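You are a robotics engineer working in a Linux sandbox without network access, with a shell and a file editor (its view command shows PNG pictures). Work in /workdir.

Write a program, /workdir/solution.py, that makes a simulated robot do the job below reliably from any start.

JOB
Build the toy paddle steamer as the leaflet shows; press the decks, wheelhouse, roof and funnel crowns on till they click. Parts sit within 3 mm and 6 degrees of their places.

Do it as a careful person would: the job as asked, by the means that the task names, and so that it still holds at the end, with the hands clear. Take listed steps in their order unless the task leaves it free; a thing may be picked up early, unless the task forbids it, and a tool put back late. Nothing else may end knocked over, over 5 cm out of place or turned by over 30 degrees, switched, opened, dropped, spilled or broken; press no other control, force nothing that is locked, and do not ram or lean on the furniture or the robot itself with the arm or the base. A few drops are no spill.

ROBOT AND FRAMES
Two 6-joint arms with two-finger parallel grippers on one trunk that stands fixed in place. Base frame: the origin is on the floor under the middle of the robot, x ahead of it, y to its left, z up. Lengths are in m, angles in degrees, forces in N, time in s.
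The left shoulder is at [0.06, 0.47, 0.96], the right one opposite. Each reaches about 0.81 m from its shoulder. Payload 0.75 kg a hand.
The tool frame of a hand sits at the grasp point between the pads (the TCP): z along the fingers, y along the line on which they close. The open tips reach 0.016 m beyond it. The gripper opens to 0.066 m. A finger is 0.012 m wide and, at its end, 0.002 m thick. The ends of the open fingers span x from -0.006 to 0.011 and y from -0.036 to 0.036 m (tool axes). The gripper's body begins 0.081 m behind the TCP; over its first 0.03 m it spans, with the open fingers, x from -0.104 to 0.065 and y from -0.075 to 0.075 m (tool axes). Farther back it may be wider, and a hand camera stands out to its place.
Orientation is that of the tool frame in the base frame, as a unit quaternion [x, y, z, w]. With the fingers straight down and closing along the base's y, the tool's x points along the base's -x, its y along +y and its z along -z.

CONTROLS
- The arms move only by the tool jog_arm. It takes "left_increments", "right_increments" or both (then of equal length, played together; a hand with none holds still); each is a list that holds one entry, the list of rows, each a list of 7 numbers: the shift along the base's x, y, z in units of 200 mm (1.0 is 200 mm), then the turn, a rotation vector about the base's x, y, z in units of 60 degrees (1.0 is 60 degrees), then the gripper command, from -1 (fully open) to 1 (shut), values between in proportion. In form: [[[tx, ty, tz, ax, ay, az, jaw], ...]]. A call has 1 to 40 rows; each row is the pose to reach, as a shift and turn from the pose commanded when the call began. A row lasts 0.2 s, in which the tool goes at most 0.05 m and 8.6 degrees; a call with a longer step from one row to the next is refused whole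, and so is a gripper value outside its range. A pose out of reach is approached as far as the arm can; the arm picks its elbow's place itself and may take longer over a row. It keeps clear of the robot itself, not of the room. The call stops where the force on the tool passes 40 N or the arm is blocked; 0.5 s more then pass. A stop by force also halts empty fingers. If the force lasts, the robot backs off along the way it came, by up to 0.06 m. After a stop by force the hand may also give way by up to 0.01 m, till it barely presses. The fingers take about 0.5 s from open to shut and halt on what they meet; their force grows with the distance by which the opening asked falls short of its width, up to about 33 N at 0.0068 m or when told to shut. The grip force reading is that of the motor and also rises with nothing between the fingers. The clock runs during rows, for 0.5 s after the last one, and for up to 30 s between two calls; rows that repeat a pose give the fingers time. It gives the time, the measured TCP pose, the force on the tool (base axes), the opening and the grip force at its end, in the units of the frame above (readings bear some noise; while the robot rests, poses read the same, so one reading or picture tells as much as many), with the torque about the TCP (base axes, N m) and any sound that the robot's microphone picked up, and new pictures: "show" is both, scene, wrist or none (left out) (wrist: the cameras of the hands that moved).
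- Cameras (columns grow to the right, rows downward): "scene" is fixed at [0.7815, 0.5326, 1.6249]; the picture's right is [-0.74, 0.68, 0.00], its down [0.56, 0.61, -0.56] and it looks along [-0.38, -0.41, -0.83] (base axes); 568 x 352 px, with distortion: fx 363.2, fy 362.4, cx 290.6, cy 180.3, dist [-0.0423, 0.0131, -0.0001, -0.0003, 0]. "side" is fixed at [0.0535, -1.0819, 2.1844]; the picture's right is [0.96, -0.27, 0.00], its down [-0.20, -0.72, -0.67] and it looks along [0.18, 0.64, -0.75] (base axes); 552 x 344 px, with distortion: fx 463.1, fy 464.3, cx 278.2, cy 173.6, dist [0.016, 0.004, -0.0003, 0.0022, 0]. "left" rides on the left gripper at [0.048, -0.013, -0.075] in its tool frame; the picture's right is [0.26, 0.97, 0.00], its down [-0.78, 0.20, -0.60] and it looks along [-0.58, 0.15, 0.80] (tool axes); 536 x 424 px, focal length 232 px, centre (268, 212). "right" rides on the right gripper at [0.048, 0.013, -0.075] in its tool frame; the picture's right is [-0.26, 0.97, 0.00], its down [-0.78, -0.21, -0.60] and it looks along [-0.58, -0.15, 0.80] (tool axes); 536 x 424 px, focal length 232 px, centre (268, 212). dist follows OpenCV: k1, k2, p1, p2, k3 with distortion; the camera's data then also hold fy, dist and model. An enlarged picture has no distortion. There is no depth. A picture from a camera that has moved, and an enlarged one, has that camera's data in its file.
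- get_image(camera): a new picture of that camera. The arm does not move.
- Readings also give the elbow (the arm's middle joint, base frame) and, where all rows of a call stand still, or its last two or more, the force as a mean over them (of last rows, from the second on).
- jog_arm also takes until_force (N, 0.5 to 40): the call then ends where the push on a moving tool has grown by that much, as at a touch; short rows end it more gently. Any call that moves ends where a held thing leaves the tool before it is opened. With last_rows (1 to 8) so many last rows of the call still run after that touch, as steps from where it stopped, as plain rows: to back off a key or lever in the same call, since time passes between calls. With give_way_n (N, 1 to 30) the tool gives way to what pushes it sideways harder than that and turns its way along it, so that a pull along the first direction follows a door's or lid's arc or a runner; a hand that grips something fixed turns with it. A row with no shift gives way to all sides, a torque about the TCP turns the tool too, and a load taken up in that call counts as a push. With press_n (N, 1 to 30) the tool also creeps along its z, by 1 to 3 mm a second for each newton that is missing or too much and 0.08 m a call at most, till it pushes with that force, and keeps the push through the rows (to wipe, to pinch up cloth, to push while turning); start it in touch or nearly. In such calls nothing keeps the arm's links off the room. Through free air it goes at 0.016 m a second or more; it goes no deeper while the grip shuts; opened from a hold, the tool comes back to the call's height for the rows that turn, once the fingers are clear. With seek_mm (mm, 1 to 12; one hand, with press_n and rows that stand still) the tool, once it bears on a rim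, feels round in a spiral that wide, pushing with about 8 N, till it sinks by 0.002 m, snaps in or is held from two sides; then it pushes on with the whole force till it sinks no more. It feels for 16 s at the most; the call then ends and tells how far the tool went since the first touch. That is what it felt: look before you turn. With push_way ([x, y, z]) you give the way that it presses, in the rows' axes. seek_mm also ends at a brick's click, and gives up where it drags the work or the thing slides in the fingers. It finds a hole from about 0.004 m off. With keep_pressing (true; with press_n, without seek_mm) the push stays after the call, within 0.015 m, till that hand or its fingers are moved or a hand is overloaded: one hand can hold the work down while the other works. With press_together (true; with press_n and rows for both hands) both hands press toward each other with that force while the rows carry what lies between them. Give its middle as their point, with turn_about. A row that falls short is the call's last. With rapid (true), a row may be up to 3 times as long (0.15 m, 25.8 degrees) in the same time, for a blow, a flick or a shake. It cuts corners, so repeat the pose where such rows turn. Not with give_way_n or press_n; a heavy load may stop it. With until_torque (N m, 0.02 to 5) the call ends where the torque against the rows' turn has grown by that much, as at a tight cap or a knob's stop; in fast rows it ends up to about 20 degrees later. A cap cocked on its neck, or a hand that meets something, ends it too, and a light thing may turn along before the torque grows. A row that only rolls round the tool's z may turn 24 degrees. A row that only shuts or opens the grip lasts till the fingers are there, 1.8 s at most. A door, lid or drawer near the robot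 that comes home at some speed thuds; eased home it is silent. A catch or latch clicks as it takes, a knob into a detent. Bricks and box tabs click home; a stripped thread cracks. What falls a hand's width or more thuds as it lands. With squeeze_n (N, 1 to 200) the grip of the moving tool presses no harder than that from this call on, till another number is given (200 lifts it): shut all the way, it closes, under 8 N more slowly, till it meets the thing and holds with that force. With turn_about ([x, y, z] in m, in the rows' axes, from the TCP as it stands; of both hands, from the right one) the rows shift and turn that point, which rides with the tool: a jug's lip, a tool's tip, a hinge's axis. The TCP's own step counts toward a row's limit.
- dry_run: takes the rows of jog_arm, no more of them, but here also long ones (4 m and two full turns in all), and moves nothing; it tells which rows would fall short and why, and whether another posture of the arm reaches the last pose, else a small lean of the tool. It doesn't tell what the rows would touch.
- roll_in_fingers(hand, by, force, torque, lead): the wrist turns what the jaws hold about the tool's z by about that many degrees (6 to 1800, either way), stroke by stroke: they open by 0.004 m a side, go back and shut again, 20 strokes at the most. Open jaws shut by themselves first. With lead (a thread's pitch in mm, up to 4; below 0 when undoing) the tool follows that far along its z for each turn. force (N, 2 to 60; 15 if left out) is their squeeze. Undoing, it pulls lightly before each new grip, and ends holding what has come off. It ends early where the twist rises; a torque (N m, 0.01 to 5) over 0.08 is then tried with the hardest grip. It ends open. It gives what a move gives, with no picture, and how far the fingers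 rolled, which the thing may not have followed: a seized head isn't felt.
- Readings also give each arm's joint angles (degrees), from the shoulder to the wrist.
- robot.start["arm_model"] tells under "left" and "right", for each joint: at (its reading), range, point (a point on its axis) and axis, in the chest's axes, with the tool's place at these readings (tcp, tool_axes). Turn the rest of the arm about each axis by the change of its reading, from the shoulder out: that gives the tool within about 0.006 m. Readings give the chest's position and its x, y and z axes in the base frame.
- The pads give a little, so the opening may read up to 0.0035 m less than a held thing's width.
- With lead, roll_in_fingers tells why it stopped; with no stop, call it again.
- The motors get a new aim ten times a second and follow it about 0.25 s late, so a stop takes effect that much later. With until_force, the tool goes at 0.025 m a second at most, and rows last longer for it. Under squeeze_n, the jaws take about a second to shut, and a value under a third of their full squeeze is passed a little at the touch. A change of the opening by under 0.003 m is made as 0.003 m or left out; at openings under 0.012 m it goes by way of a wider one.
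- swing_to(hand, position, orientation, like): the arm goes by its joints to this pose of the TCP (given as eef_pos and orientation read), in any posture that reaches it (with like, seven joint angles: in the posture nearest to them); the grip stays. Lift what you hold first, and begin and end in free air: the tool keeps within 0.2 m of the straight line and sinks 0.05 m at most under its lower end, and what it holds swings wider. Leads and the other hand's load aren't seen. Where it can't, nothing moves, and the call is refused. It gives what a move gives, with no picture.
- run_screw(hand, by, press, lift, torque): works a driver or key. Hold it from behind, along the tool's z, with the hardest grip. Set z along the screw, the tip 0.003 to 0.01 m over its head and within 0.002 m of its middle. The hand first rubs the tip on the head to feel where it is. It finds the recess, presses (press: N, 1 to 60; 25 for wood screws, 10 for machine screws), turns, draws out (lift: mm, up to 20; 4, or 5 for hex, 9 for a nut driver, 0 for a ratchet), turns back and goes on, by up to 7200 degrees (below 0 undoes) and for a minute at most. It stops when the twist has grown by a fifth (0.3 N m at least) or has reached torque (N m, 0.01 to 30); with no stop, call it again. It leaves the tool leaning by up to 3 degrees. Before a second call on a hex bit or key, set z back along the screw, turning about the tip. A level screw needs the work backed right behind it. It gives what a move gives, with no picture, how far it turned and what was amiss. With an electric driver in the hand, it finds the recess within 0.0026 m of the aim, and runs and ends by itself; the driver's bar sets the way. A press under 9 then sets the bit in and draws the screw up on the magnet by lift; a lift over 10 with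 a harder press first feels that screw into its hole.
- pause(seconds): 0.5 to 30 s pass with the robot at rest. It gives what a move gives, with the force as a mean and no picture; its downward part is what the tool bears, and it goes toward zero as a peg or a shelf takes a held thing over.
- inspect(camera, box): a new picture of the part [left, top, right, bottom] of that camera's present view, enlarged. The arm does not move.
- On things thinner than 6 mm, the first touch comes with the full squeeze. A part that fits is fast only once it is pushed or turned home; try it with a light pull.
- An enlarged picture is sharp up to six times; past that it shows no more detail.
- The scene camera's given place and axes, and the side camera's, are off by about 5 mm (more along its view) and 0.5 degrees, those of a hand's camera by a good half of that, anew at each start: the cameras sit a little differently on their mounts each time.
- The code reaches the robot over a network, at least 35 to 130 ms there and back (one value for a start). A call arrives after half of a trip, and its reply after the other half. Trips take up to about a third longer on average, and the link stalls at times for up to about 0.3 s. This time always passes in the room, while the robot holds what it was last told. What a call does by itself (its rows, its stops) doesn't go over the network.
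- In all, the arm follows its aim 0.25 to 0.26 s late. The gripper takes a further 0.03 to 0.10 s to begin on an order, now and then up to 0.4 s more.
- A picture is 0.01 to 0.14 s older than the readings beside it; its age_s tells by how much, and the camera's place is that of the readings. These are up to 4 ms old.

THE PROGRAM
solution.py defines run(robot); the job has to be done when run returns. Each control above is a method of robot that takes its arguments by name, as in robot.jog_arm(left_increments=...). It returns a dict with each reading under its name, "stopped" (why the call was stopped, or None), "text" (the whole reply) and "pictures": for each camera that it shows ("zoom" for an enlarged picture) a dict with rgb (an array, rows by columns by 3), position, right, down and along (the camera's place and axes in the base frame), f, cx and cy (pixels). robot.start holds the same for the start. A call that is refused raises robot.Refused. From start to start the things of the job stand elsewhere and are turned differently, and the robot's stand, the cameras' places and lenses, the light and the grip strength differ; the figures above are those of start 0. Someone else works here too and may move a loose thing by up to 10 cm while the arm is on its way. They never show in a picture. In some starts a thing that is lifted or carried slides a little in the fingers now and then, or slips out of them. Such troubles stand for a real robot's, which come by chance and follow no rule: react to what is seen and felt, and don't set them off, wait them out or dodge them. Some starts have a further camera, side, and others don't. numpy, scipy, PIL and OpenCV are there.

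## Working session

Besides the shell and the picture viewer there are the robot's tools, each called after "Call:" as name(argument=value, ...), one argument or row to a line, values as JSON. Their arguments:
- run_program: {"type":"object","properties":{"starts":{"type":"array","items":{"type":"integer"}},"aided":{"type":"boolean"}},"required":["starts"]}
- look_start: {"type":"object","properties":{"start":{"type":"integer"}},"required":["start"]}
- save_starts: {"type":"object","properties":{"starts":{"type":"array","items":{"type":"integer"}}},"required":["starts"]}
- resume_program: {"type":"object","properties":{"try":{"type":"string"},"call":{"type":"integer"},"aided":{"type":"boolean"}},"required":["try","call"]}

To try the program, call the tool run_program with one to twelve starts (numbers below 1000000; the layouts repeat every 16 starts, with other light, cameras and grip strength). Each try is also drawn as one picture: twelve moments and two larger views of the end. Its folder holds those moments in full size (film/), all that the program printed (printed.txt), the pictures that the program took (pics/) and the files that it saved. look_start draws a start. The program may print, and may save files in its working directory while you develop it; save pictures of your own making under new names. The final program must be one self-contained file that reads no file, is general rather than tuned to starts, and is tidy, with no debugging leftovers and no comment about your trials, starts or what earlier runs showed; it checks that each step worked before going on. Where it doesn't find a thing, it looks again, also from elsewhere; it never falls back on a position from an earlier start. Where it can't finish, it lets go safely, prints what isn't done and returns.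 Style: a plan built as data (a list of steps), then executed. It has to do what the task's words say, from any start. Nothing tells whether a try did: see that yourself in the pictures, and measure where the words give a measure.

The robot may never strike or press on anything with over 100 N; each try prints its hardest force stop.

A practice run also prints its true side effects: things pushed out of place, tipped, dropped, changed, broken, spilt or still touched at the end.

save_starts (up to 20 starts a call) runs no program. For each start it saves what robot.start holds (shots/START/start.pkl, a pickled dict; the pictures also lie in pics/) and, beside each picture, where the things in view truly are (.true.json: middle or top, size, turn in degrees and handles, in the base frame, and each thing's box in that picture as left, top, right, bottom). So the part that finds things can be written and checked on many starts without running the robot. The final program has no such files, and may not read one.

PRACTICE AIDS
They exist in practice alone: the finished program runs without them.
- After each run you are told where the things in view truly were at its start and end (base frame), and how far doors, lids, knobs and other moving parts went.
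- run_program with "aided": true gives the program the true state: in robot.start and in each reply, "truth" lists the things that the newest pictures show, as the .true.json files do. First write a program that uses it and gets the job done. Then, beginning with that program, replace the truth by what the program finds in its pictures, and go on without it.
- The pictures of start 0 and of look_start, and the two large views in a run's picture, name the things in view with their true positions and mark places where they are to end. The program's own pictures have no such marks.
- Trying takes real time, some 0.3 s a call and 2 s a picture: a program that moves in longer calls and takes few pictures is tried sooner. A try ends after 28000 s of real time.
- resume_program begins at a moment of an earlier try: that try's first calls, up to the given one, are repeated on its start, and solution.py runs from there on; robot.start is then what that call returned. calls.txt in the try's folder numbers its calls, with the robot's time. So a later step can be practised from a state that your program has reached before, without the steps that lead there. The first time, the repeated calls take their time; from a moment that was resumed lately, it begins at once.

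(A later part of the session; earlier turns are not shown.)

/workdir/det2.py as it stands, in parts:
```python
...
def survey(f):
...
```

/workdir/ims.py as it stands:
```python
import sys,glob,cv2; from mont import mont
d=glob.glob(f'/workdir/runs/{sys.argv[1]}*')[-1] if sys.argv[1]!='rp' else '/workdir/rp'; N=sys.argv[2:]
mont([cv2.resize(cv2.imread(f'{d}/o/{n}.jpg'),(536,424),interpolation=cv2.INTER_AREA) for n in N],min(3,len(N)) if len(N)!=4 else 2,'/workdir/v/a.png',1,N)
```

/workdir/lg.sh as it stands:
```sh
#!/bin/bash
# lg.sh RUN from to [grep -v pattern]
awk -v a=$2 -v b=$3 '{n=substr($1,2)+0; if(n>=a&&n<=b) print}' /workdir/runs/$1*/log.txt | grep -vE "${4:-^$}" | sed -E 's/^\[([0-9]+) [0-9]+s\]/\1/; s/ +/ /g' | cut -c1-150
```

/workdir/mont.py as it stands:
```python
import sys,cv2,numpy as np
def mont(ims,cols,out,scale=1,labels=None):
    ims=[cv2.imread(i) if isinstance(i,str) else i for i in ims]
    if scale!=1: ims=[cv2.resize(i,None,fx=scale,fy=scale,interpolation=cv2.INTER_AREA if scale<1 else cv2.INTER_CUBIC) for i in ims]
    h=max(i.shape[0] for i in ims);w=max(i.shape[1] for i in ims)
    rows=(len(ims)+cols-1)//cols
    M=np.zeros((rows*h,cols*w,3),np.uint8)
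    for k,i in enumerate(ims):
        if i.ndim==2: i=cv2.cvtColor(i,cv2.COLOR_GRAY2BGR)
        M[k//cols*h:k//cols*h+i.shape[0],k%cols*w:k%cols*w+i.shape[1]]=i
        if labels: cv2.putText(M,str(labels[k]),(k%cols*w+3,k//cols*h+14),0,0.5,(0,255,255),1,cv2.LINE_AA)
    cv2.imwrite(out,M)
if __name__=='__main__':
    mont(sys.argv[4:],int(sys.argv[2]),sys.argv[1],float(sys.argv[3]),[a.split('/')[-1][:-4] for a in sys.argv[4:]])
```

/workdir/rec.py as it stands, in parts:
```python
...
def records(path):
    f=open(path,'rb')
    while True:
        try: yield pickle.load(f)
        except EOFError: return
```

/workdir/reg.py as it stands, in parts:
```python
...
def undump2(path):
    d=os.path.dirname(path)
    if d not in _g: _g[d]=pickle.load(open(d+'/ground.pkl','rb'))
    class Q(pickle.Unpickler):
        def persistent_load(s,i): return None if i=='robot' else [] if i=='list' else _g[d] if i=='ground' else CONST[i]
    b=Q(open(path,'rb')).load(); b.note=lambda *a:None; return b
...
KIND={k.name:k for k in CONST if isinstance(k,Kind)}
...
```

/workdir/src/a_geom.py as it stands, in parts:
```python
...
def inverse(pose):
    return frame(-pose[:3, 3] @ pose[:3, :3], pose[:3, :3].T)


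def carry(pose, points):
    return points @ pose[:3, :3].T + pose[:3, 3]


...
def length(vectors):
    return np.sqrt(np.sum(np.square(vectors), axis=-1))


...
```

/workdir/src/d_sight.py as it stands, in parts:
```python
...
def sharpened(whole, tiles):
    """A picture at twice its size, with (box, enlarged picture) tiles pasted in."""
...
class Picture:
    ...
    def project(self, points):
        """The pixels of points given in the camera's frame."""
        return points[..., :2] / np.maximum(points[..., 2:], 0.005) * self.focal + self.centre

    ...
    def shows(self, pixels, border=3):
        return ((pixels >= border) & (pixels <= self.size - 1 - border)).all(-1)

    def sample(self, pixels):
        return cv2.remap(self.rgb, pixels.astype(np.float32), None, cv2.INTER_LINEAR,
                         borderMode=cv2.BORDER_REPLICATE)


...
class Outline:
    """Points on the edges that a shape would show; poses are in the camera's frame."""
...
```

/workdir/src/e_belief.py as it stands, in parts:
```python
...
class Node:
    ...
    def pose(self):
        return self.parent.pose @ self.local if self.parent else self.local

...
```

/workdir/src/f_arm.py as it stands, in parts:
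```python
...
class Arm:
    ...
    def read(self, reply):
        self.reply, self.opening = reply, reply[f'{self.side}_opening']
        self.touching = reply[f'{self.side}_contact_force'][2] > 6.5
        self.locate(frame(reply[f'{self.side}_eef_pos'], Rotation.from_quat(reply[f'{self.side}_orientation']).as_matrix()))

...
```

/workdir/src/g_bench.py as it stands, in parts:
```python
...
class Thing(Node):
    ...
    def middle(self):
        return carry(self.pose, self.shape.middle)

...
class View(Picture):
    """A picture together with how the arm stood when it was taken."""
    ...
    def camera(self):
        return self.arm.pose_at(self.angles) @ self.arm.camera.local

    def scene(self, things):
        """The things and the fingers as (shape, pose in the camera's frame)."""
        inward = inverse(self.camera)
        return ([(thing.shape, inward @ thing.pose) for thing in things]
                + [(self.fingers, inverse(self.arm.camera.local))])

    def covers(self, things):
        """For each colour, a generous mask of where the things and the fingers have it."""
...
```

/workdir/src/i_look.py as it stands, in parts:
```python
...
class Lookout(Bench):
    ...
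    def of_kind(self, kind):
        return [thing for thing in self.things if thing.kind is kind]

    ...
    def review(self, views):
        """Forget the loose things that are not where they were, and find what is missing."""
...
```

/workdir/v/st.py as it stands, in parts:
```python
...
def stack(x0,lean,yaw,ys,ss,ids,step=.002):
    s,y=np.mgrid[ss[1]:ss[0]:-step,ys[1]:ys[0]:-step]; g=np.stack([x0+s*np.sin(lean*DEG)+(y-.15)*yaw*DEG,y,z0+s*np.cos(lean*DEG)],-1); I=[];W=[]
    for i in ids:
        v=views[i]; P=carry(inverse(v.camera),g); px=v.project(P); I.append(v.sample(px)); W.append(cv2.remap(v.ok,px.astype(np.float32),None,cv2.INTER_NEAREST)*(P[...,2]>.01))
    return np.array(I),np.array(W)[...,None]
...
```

```bash
cd /workdir && grep -hE "LEG|MISHAP|tuck " runs/038_start38/log.txt | sed 's/real.*//' | cut -c1-130 | sed -n 8,32p
```

```text
[243 278s] LEG main deck -> main deck left cost 25.3 tilt 35/35 skew 5 pinch [-3.  0. 14.] spare [17. 10.] [0.57 0.28] [ 0.42 -0.1
[262 301s] tuck [ inf 21.1 19.3  inf]
[288 329s] tuck [ inf 19.6 17.2  inf]
[311 353s] tuck [ inf 17.6 16.   inf]
[337 380s] tuck [ inf 16.2 13.6  inf]
[364 408s] tuck [inf inf inf inf]
[364 408s] MISHAP a place is out of reach
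[400 440s] LEG main deck -> main deck left cost 18.0 tilt 20/20 skew 0 pinch [17.  0. 12.] spare [16. 10.] [0.57 0.27] [ 0.39 -0.0
[403 448s] MISHAP the main deck is not where it was
[423 462s] LEG main deck -> table left cost 29.0 tilt 0/0 skew 0 pinch [-3.  0. 11.] spare [16. 16.] [0.59 0.25] [0.55 0.3 ] 
[449 494s] LEG main deck -> main deck left cost 17.2 tilt 20/20 skew 0 pinch [17.  0. 12.] spare [16. 10.] [0.54 0.32] [ 0.39 -0.0
[464 509s] tuck [ inf 11.3  9.1  inf]
[488 534s] tuck [ inf 10.3  8.3  inf]
[513 560s] tuck [inf 9.  7.6 inf]
[536 584s] tuck [inf 8.5 7.2 inf]
[571 621s] tuck [inf 9.  6.8 inf]
[594 645s] tuck [inf 7.5 6.1 inf]
[612 665s] MISHAP the main deck does not go in
[648 696s] LEG pillar -> rack left cost 16.9 tilt 15/15 skew 0 pinch [ 0. -0. 23.] spare [16. 16.] [0.35 0.01] [0.32 0.16] 
[679 736s] LEG main deck -> main deck left cost 14.5 tilt 15/15 skew 0 pinch [-3.  0. 14.] spare [16. 16.] [0.55 0.3 ] [ 0.39 -0.0
[694 752s] tuck [inf 9.7 7.3 inf]
[718 777s] tuck [inf  9.  7. inf]
[742 801s] tuck [inf 8.1 6.4 inf]
[767 828s] tuck [inf 9.2 6.5 inf]
[795 857s] tuck [inf inf inf inf]
```

```bash
cd /workdir && ./lg.sh 038_start38 460 508 "approach"; python ims.py 038_start36 152 154 156
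```

```text
460 look main deck 0.83 d1.5/0.3
460 inhand [ 0.4 0. 0. 0.1 -0.1 -0.2]
462 JUMP hull 0.88>0.87
462 look hull 0.88 d2.4/0.1; main deck 0.83 d0.0/0.0
464 look main deck 0.80 d0.0/0.0
464 tuck [ inf 11.3 9.1 inf]
466 look main deck 0.80 d0.1/0.1
469 look hull 0.85 d0.8/0.0; main deck 0.79 d0.0/0.0
474 mouth [-1.2 1.7 19.2]
475 tucked [ 1. -1.4 3.3 -0.4 -0.2 0.2] F [-0.9, 3.4, 0.3] 
476 tucked [ 0.1 -1.1 0.3 -0.2 0.1 0.2] F [2.1, -6.2, -1.2] 
477 tucked [ 0. 0.8 1.5 -0.2 -0. 0.2] F [-2.7, 5.3, 0.0] 
478 tucked [ 1.6 -0.3 4.6 -0.3 -0.6 0.2] F [-3.2, 6.6, 1.0] 
479 tucked [ 0.2 -1.1 4.8 -0.2 -0.5 0.1] F [-2.6, 4.8, 0.7] 
480 down 4.5 [-0.7 0.9 9. ] F [-4.2, 5.2, 2.1] 
481 push 8 [ 0.5 -0.6 8.3] F [1.0, -2.7, 7.6] 
482 push 13 [ 1.1 -1.5 8.2] F [1.0, -2.2, 10.5] 
484 look main deck 0.82 d0.4/1.0
484 inhand [ 0.2 0.1 0.1 -0.1 -0.9 -0.1]
486 JUMP hull 0.84>0.67
486 look hull 0.84 d5.7/0.1; main deck 0.83 d0.1/0.2
488 look main deck 0.80 d0.0/0.1
488 tuck [ inf 10.3 8.3 inf]
490 look main deck 0.79 d0.0/0.1
494 look hull 0.89 d0.3/0.0; main deck 0.80 d0.0/0.0
499 mouth [-0.8 0.9 17.8]
500 tucked [-0.5 0.5 1.8 0.1 -0.2 0.1] F [-2.1, 4.9, 1.4] 
501 tucked [ 0.3 -1.2 0.9 -0. -0.4 -0.3] F [4.0, -5.5, -1.9] 
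502 tucked [ 0.8 -0.8 4.7 -0.5 -0.1 0. ] F [-3.5, 5.9, 3.6] 
503 tucked [ 0.6 -1.5 4.7 -0.3 -0.4 -0.1] F [-4.4, 6.5, 2.1] 
504 tucked [-0.8 -1.6 4.5 -0.3 -0.3 -0.1] F [-2.8, 6.2, 1.7] 
505 down 4.3 [0.1 1.9 8.6] F [-2.2, 4.7, 1.3] 
506 push 8 [0.1 2. 8.3] F [2.7, -5.7, 6.4] 
507 push 13 [1.8 0.2 8.2] F [-0.8, 1.9, 8.4] 
```

View /workdir/v/a.png

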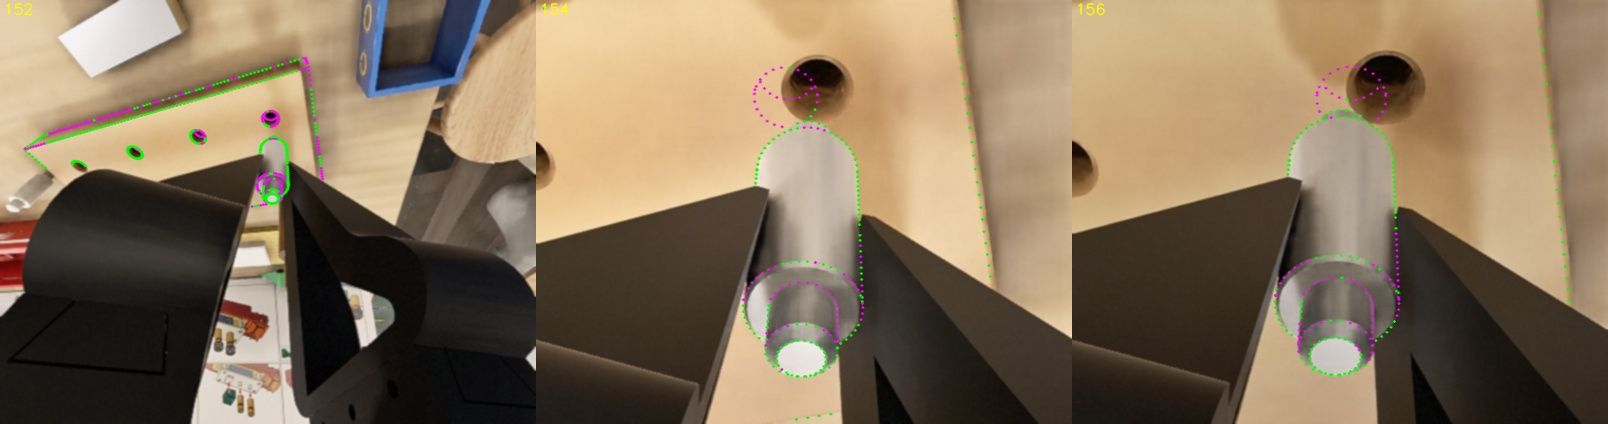

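```bash
cd /workdir && for s in 41 42 38; do echo "== $s"; grep -E "tuck|JUMP hull|snap" runs/038_start$s/log.txt | awk '/tuck \[/{printf "\n%s ", $1; $1="";$2="";$3=""; printf "%s", $0} /tucked/{match($0,/tucked \[.*\] F/); s=substr($0,RSTART+8,RLENGTH-11); split(s,a," "); printf " | %s %s %s", a[1],a[2],a[3]} /snap/&&!d{printf " SNAP"; d=1}' | sed 's/  */ /g' | cut -c1-150 | head -14; echo; done;  python ims.py 038_start38 462 469 486 494
```

```text
== 41

[208 [1.8 2.5 1.6 1.6] | -0.7 0.8 -0.7 | -1.6 -1.7 0.5 | -1.7 -1.1 1.1 | -0.4 1.3 0.8 | 0.8 1.9 0.3 SNAP

== 42

[390 [ inf 19.9 19.5 inf] | -0.3 -0.1 0.5 | -0.8 -1.7 -0.9 | 0.9 0.7 0.6 | 2.8 -0.7 5.4 | 2.1 -0.9 5.1
[416 [ inf 18.7 18.5 inf] | 0.1 0.6 -0.2 | -2.4 -1.6 -2.4 | -0.8 -0.8 -0.1 | 1.5 -0.8 3.6 | 0.9 -0.6 3.3 SNAP

== 38

[262 [ inf 21.1 19.3 inf] | 0.7 -0.1 0.9 | -0. -0. -2.8 | 0.1 1.6 -1.1 | 2.8 1.2 2.9 | 1.6 1.3 2.9
[288 [ inf 19.6 17.2 inf] | 0.2 -0.4 -0.2 | -0.1 -1.1 -2.3 | 0.2 0.3 -0.5 | 1.7 -1.4 4.9 | 0.4 -2.1 4.4
[311 [ inf 17.6 16. inf] | 0.1 0.8 -0.9 | 0.1 0.4 -3.2 | 0.9 2.4 -2.1 | 2.3 2.1 0.9 | 1.7 1.4 0.4
[337 [ inf 16.2 13.6 inf] | 0.1 -0.6 0.2 | 0.8 -0.6 -1.6 | 0.4 0.6 -0.8 | 2.3 0.2 2. | 0.3 0.2 1.5
[364 [inf inf inf inf]
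[464 [ inf 11.3 9.1 inf] | 1. -1.4 3.3 | 0.1 -1.1 0.3 | 0. 0.8 1.5 | 1.6 -0.3 4.6 | 0.2 -1.1 4.8
[488 [ inf 10.3 8.3 inf] | -0.5 0.5 1.8 | 0.3 -1.2 0.9 | 0.8 -0.8 4.7 | 0.6 -1.5 4.7 | -0.8 -1.6 4.5
[513 [inf 9. 7.6 inf] | 0. 0.5 0.8 | 1.2 -0.8 -0. | 1.4 1.2 0.7 | 2. -0.7 4.5 | 0.6 -1.5 4.3
[536 [inf 8.5 7.2 inf] | -0.6 -0.2 -1.6 | 0.4 -1. -1.4 | 0. 0.7 -0.2 | 2. 0. 3.6 | 1.3 -0.7 3.
[571 [inf 9. 6.8 inf] | 0.2 -1.2 2.3 | 0.9 -1.3 -0.1 | 0.5 -0.7 4.7 | 0.1 -1.8 4.5 | -0.7 -2.3 4.5
[594 [inf 7.5 6.1 inf] | 0.1 -0.7 1.6 | 0.3 -1.3 -0.2 | 0.7 0.6 0.4 | 1.8 -1.2 4.3 | 0.3 -0.8 4.1
[694 [inf 9.7 7.3 inf] | -0.6 0.8 -0.3 | 0.3 -1.2 -1.4 | -0. -0.6 2.4 | -0.5 -2.4 3.7 | -1.7 -2. 3.8
[718 [inf 9. 7. inf] | 0.6 0.1 0.6 | 0.9 -0.4 -2. | 0.1 0.6 0.8 | -0.3 -0.3 4. | -1.5 -0.4 3.9
```

View /workdir/v/a.png

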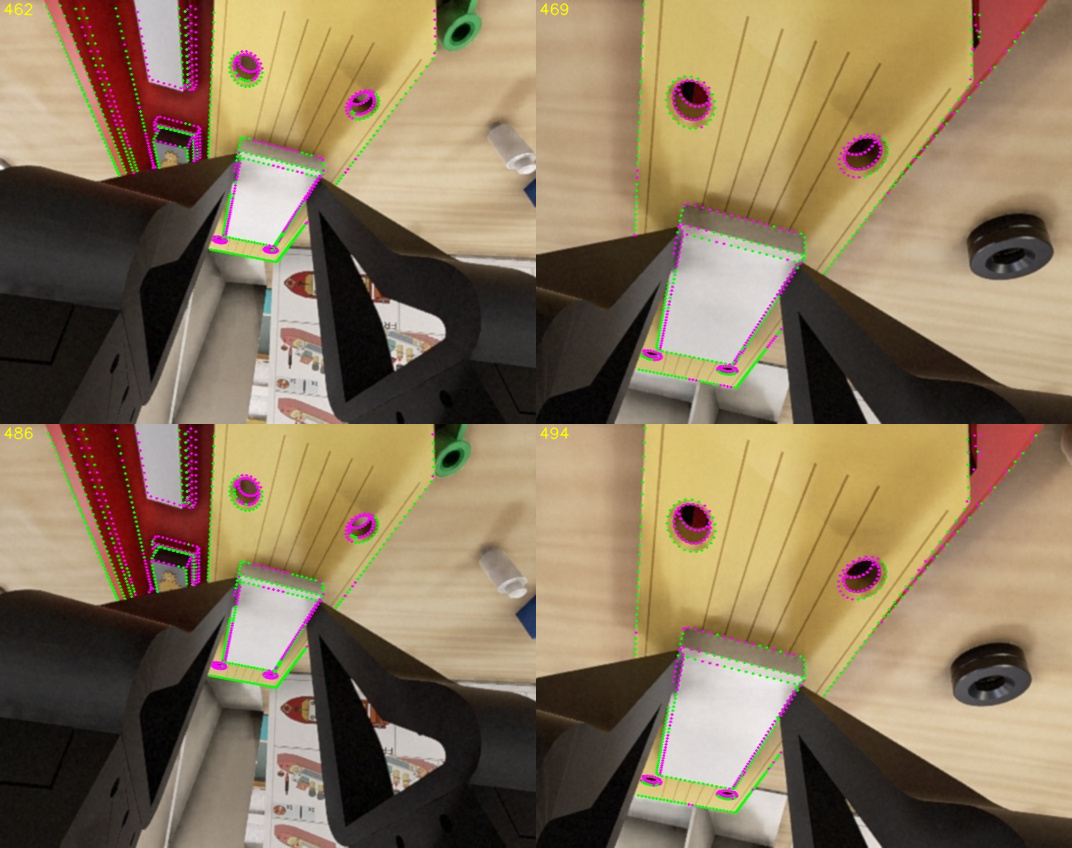

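```bash
cd /workdir && cat > t33.py <<'EOF'
from det2 import *
ims=[]
for f in ('038_start36','038_start42','038_start38'):
    b=survey(f); r=b.of_kind(RACK)[0]; g=np.mgrid[35:-80:-.4,-40:180:.4]; P=carry(r.pose,np.stack([g[1],g[0],g[0]*0+18],-1)*MM); acc=[]; W=[]
    for v in b.views:
        c=carry(inverse(v.camera),P); px=v.project(c); cov=np.any(list(v.covers([t for t in b.things if t is not r]).values()),0)
        w=v.shows(px)*(1-cv2.remap(cov.astype(np.float32),px.astype(np.float32),None,cv2.INTER_LINEAR))/length(c)**6
        acc.append(v.sample(px)*w[...,None]); W.append(w)
    im=((sum(acc)/(sum(W)[...,None]+1e-9))[...,::-1].clip(0,1)*255).astype(np.uint8).copy()
    q=lambda x,y:(round((x+40)/.4),round((35-y)/.4))
    cv2.rectangle(im,q(-24,20),q(160,-64),(255,0,255))
    for x,y in [(45*k,-44.2) for k in range(4)]+[(0,0),(75,0),(130,0)]: cv2.circle(im,q(x,y),12,(255,0,255))
    ims.append(im)
mont(ims,3,'v/a.png')
EOF
python t33.py
```

```text
(no output)
```

View /workdir/v/a.png

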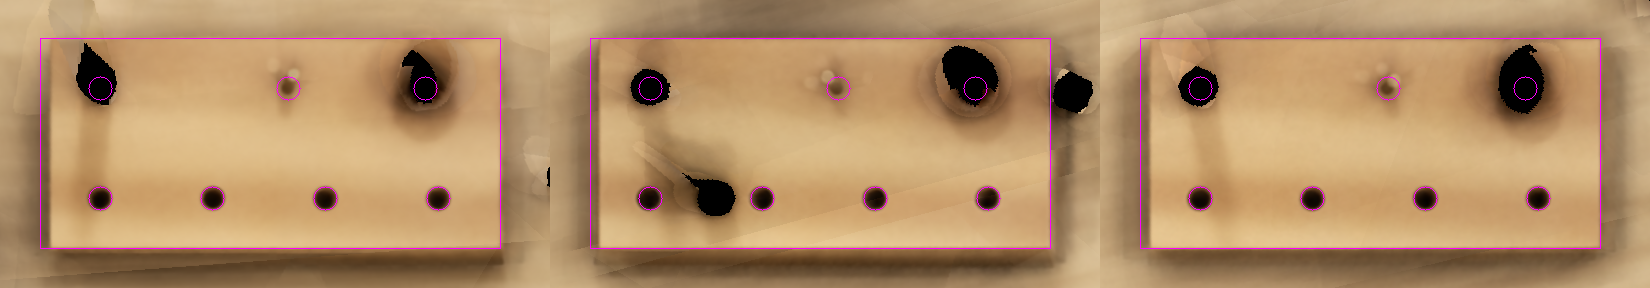

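```bash
cd /workdir && grep -hE "LEG|MISTAKEN|MISHAP|GONE|PLACED" runs/038_start36/log.txt | sed 's/real.*//; s/np.float64//g' | cut -c1-130 | awk '{n=substr($1,2)+0; if(n>1500) print}' | grep -v PLACED | head -44; ./lg.sh 038_start42 112 120; ./lg.sh 038_start42 191 196;  ./lg.sh 038_start42 912 940 | grep -v approach
```

```text
[1507 1269s] LEG pillar -> rack left cost 11.3 tilt 5/5 skew 0 pinch [ 0. -0. 17.] spare [16. 16.] [0.43 0.  ] [0.52 0.23] 
[1543 1313s] LEG hull -> table right cost 19.0 tilt 5/5 skew 0 pinch [ 45. -31.  19.] spare [16. 16.] [ 0.54 -0.15] [ 0.42 -0.12] 
[1567 1352s] LEG hull -> hull right cost 6.7 tilt 5/5 skew 0 pinch [ 10. -31.  19.] spare [16. 16.] [ 0.46 -0.1 ] [ 0.43 -0.01] 
[1594 1378s] LEG motor -> motor left cost 21.1 tilt 15/15 skew 0 pinch [ 0.  0. 15.] spare [16. 10.] [0.44 0.25] [ 0.39 -0.06] 
[1624 1412s] LEG ballast -> ballast left cost 16.0 tilt 0/0 skew 0 pinch [ 0.  0. 11.] spare [16. 10.] [0.47 0.18] [0.41 0.02] 
[1658 1442s] LEG TOW main deck left 45.3 [-0.02 -0.   -0.  ] [-43.  37.   3.] 40
[1671 1459s] LEG main deck -> table left cost 72.0 tilt 25/25 skew 22 pinch [-27.   0.  14.] spare [23. 16.] [0.64 0.17] [0.63 0.2
[1684 1474s] MISHAP the main deck has shifted in the fingers
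[1706 1490s] LEG main deck -> table left cost 47.5 tilt 30/60 skew 0 pinch [-27.   0.  14.] spare [16. 16.] [0.64 0.17] [ 0.52 -0.
[1731 1522s] LEG main deck -> main deck right cost 24.6 tilt 55/35 skew 0 pinch [-3.  0. 14.] spare [16. 10.] [ 0.52 -0.04] [ 0.4 
[1905 1708s] MISHAP the main deck does not go in
[1934 1733s] GONE pillar [(0.08729464638686672), (0.04910148566663637), (0.029164050252739708), (0.03509625371003363), (0.22164624
[1934 1733s] LEG mast -> rack left cost 15.8 tilt 5/5 skew 0 pinch [ 0.  0. 58.] spare [16. 16.] [0.57 0.23] [0.52 0.18] 
[1970 1785s] LEG mast -> rack left cost 13.4 tilt 5/5 skew 0 pinch [-0. -0. 58.] spare [16. 16.] [0.52 0.18] [0.57 0.23] 
[1986 1801s] MISHAP the rack is not where it was
[2015 1820s] GONE life ring [(0.1905817483154049), (0.08935720794428371), (0.15333428644010264), (0.12421956200735589), (0.1148183
[2039 1836s] MISHAP the main deck cannot be reached
[2060 1853s] LEG pillar -> rack left cost 15.2 tilt 20/20 skew 0 pinch [-0.  0. 23.] spare [16. 16.] [0.52 0.05] [0.45 0.16] 
[2076 1884s] MISHAP the rack is not where it was
[2105 1905s] LEG pillar -> rack left cost 14.4 tilt 10/10 skew 0 pinch [ 0. -0. 23.] spare [16. 16.] [0.52 0.04] [0.45 0.16] 
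[2123 1926s] MISHAP the rack is not where it was
[2152 1947s] LEG pillar -> rack left cost 14.4 tilt 10/10 skew 0 pinch [ 0. -0. 23.] spare [16. 16.] [0.52 0.04] [0.45 0.16] 
[2167 1964s] MISHAP the rack is not where it was
[2196 1985s] LEG pillar -> rack left cost 17.3 tilt 20/20 skew 0 pinch [-0.  0. 27.] spare [16. 16.] [0.51 0.05] [0.45 0.16] 
[2213 2005s] MISHAP the rack is not where it was
[2242 2026s] LEG pillar -> rack left cost 15.4 tilt 10/10 skew 0 pinch [ 0. -0. 23.] spare [16. 16.] [0.52 0.04] [0.45 0.16] 
[2259 2046s] MISHAP the rack is not where it was
[2288 2067s] LEG pillar -> rack left cost 16.6 tilt 15/15 skew 0 pinch [-0.  0. 23.] spare [16. 16.] [0.51 0.05] [0.45 0.16] 
[2304 2088s] MISHAP the rack is not where it was
[2333 2112s] LEG pillar -> rack left cost 16.0 tilt 10/10 skew 0 pinch [ 0. -0. 27.] spare [16. 16.] [0.52 0.04] [0.45 0.16] 
[2348 2129s] MISHAP the rack is not where it was
[2377 2150s] LEG pillar -> rack left cost 16.4 tilt 20/20 skew 0 pinch [-0.  0. 23.] spare [16. 16.] [0.52 0.04] [0.45 0.16] 
[2391 2167s] MISHAP the rack is not where it was
[2420 2188s] LEG pillar -> rack left cost 15.3 tilt 10/10 skew 0 pinch [ 0. -0. 27.] spare [16. 16.] [0.52 0.04] [0.45 0.16] 
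[2438 2209s] MISHAP the rack is not where it was
112 approach 14 2 [2.6 2.3 6.6] 
113 approach 14 0.7 [0.7 1.1 1.9] 
114 look ballast 0.99 d0.2/0.0
115 approach 8 2 [0.9 0.1 2.3] 
116 approach 0 2 [ 0.6 -0.3 2.1] 
117 approach 0 0.7 [-0.3 0.2 0. ] 
118 look ballast 0.97 d0.3/0.0
119 grip 17.2 18.0
120 MISHAP stopped in row 4 (right hand): the held thing left the tool; the commanded pose is now the measured one
193 look rack 0.96 d0.2/0.1; pillar 1.00 d0.3/0.2
193 PLACED rack pillar [ 0.1 -0. 0.3] [-0.1 0.2 -0.1]
193 LEG hull -> hull right cost 7.6 tilt 5/5 skew 0 pinch [ 10. -31. 19.] spare [16. 16.] [ 0.57 -0.15] [ 0.48 -0.08] real 215 cpu 32 rss 757
196 look hull 0.03 d0.7/0.1
196 MISHAP the hull is not where it was
914 look life ring 0.79 d0.1/0.1
915 grip 24.0 26.0
917 look life ring 0.83 d0.3/1.7
917 inhand [ 0.5 -0.8 0.7 1.4 1.1 0. ]
918 MISHAP stopped in row 7 (left hand): the held thing left the tool; the commanded pose is now the measured one
940 adopt life ring 0 least 0.58 [] [ 0.377 -0.015 0.761] [0. 0. 1.]
940 adopt life ring 0 least 0.58 [0.58] [ 0.378 -0.013 0.762] [0.01 0.04 1. ]
940 hunt []
940 MISHAP the life ring cannot be reached
```

```bash
cd /workdir && ./lg.sh 038_start36 1950 1970 "approach|look" | tail -8; cat > hunts.py <<'EOF'
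"""Replay a recorded hunt: load(folder, n) -> builder (astray thing removed), views."""
from reg import *
from mont import mont
def load(folder,n):
    log=open(f'runs/{folder}/log.txt').read(); end=min(int(m[1]) for m in re.finditer(r'\[(\d+) \d+s\] hunt',log) if int(m[1])>n)
    kind=KIND[[m[2] for m in re.finditer(r'\[(\d+) \d+s\] LEG (?:TOW )?(.*?) (->|left|right)',log) if int(m[1])<n][-1]]
    k=max(int(f[:-4]) for f in os.listdir(f'runs/{folder}/s') if f[0].isdigit() and int(f[:-4])<=n); b=undump2(f'runs/{folder}/s/{k}.pkl'); b.astray=[]
    t=b.way_back.thing; near=t.middle; b.things.remove(t); views=[]; pend=[]
    for i,(name,kw,out) in enumerate(records(f'runs/{folder}/rec.pkl')):
        if i>end: break
        if i<k: continue
        if name=='jog_arm': b.arms['right_increments' in kw].read(out)
        elif i>n:
            pend=[out['pictures'][kw['camera']]] if name=='get_image' else pend+[(kw['box'],out['pictures']['zoom'])]
            if len(pend)==3 and kw['box']==[248,0,516,212]:
                arm=b.arms[kw['camera']=='right']; views.append(View(sharpened(pend[0],pend[1:]),b.wood[arm],arm))
    for a in b.arms: a.load=None
    return b,views,kind
def crops(b,views,t,count=4,P=None):
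    ims=[]; P=t.middle if P is None else P
    for v in sorted(views,key=lambda v:length(v.camera[:3,3]-P)):
        c=v.project(carry(inverse(v.camera),P))
        if not v.shows(c): continue
        r=int(max(2.2*t.shape.radius,.03)*v.focal/length(v.camera[:3,3]-P)); z=100/r
        im=cv2.resize(cv2.getRectSubPix((v.rgb[...,::-1].clip(0,1)*255).astype(np.uint8),(2*r,2*r),tuple(c)),(200,200))
        o=Outline(v,t.shape,inverse(v.camera)@t.pose,v.scene(o for o in b.things if o is not t))
        for p in (o.pixels-c+r)*z: cv2.circle(im,tuple(p.astype(int).tolist()),1,(255,0,255),-1)
        ims.append(im)
    return (ims+[np.zeros((200,200,3),np.uint8)]*count)[:count]
def one(a):
    f,n=a.split(':'); f=os.path.basename(glob.glob(f'runs/{f}')[0]); b,views,kind=load(f,int(n)); N=[]; b.note=lambda *a:N.append(a); t0=time.time()
    b.review(views); t=b.things[-1]
    print(a,kind.name,len(views),'views %.0fs'%(time.time()-t0),'missing' if b.missing else (t.middle.round(3),t.pose[2,:3].round(2)),[(x[3][6:],x[4][:3]) for x in N if x[0]=='adopt' and len(x[4]) and np.mean(x[4][:3])>.55][-3:],[x[1] for x in N if x[0]=='GONE'],flush=True)
    return crops(b,views,t)
if __name__=='__main__':
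    import multiprocessing as mp
    mont(sum(mp.Pool(2).map(one,sys.argv[1:]),[]),8,'v/a.png')
EOF
python hunts.py 038_start42:918 038_start42:120 038_start38:1151 038_start41:787
```

```text
1962 push 13 [-0.2 0.2 3.7] F [1.8, -1.8, 6.1] 
1963 push 8 [-0.4 -0.2 3.4] F [0.7, -0.3, 4.2] 
1964 push 15 [-0.5 -0.2 3.2] F [2.1, -1.9, 12.7] 
1965 push 22 [-0.5 -0.1 3. ] F [1.9, -1.4, 17.4] 
1966 push 28 [-0.8 -0.3 2.8] F [1.9, -1.8, 21.2] 
1967 push 3 [-0.8 -0.8 2.5] F [-2.1, -0.6, 1.7] 
1970 PLACED rack mast [-0.5 0.1 2.3] [ 0.8 -0.3 -0.1]
1970 LEG mast -> rack left cost 13.4 tilt 5/5 skew 0 pinch [-0. -0. 58.] spare [16. 16.] [0.52 0.18] [0.57 0.23] real 1970 cpu 119 rss 764
038_start42:918 life ring 5 views 1s (array([ 0.378, -0.013,  0.766]), array([0.03, 0.08, 1.  ])) [('0.58', array([0.64]))] []
038_start42:120 ballast 5 views 1s (array([ 0.482, -0.046,  0.743]), array([ 0., -0.,  1.])) [('0.58', array([0.94, 0.95, 0.68]))] []
038_start41:787 flag 5 views 4s missing [] []
038_start38:1151 main deck 5 views 6s (array([ 0.359, -0.028,  0.768]), array([-0.,  0.,  1.])) [('0.70', array([0.54, 0.56, 0.77])), ('0.70', array([0.83, 0.63, 0.79])), ('0.75', array([0.76, 0.86, 0.75]))] []
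```

View /workdir/v/a.png

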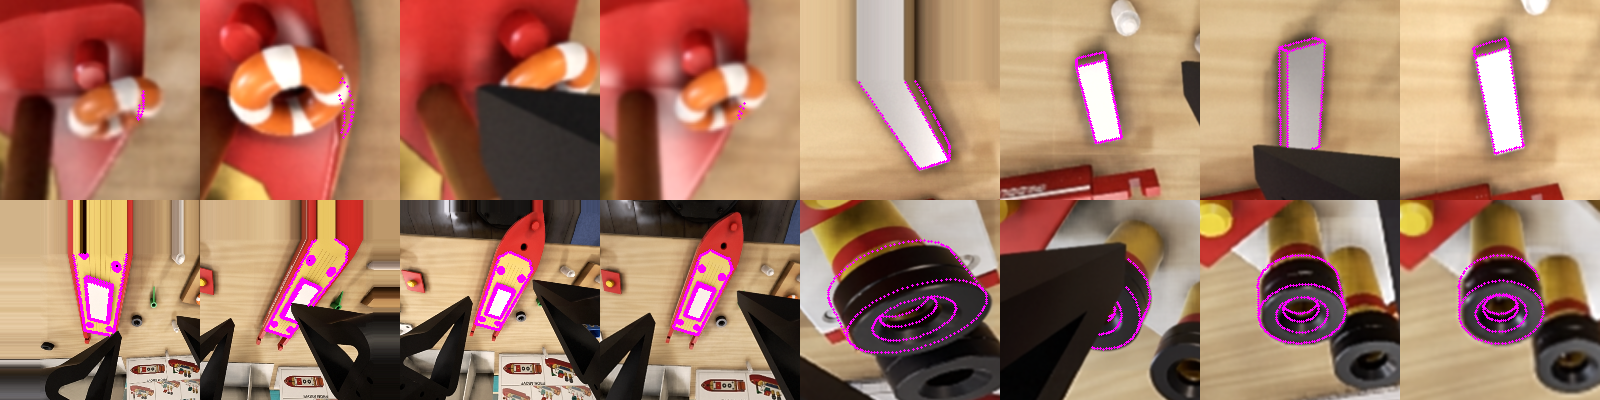

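```bash
cd /workdir && wc -l src/*.py && ls
```

```text
## ctx 6
Servo noise (0.1-0.15 deg per joint per call, ~0.7 mm) is inherent in all modes; fixed play + gain filter. Force reading z<2.5 in free descent. mon.sh logs memory to v/mon.txt. Dev starts 32..47.
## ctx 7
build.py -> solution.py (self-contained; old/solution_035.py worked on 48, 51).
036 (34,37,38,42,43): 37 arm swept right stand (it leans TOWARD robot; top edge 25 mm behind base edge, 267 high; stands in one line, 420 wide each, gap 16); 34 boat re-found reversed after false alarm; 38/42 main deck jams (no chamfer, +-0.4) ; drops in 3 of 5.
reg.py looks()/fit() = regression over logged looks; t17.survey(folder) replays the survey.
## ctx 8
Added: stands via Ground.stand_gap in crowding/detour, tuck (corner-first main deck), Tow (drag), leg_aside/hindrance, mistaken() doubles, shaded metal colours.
    93 src/a_geom.py
   178 src/b_solids.py
   208 src/c_parts.py
   260 src/d_sight.py
   158 src/e_belief.py
   155 src/f_arm.py
   237 src/g2_search.py
   133 src/g_bench.py
   348 src/h_plan.py
   181 src/i_look.py
   400 src/j_work.py
  2351 total
__pycache__
ba.py
ba7.pkl
build.py
cal.py
cal0.pkl
cal1.pkl
cal2.pkl
cal3.pkl
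col.py
det.py
det2.py
dev.py
diag.py
diag2.py
dims.json
dry.py
e1.py
ed.py
fixed.json
hunts.py
ims.py
lab.py
lay.py
layouts.pkl
lg.sh
lst.py
m0.pkl
m1.pkl
mklay.py
mon.sh
mont.py
o0
o1
old
ortho.py
ov.py
parts7.pkl
pics
pl.py
plot.py
pshapes.py
rec.py
reg.py
rp
runs
sfm.py
shots
show.py
sm.sh
sol.sh
solution.py
src
start0
stitch.py
sv.py
t1.py
t10.py
t11.py
t12.py
t13.py
t14.py
t15.py
t16.py
t17.py
t18.py
t19.py
t2.py
t20.py
t21.py
t22.py
t23.py
t24.py
t25.py
t26.py
t27.py
t28.py
t29.py
t3.py
t30.py
t31.py
t32.py
t33.py
t4.py
t5.py
t6.py
t7.py
t8.py
t9.py
tp.py
tx.py
txt.py
v
wm.py
x1.py
x2.py
```

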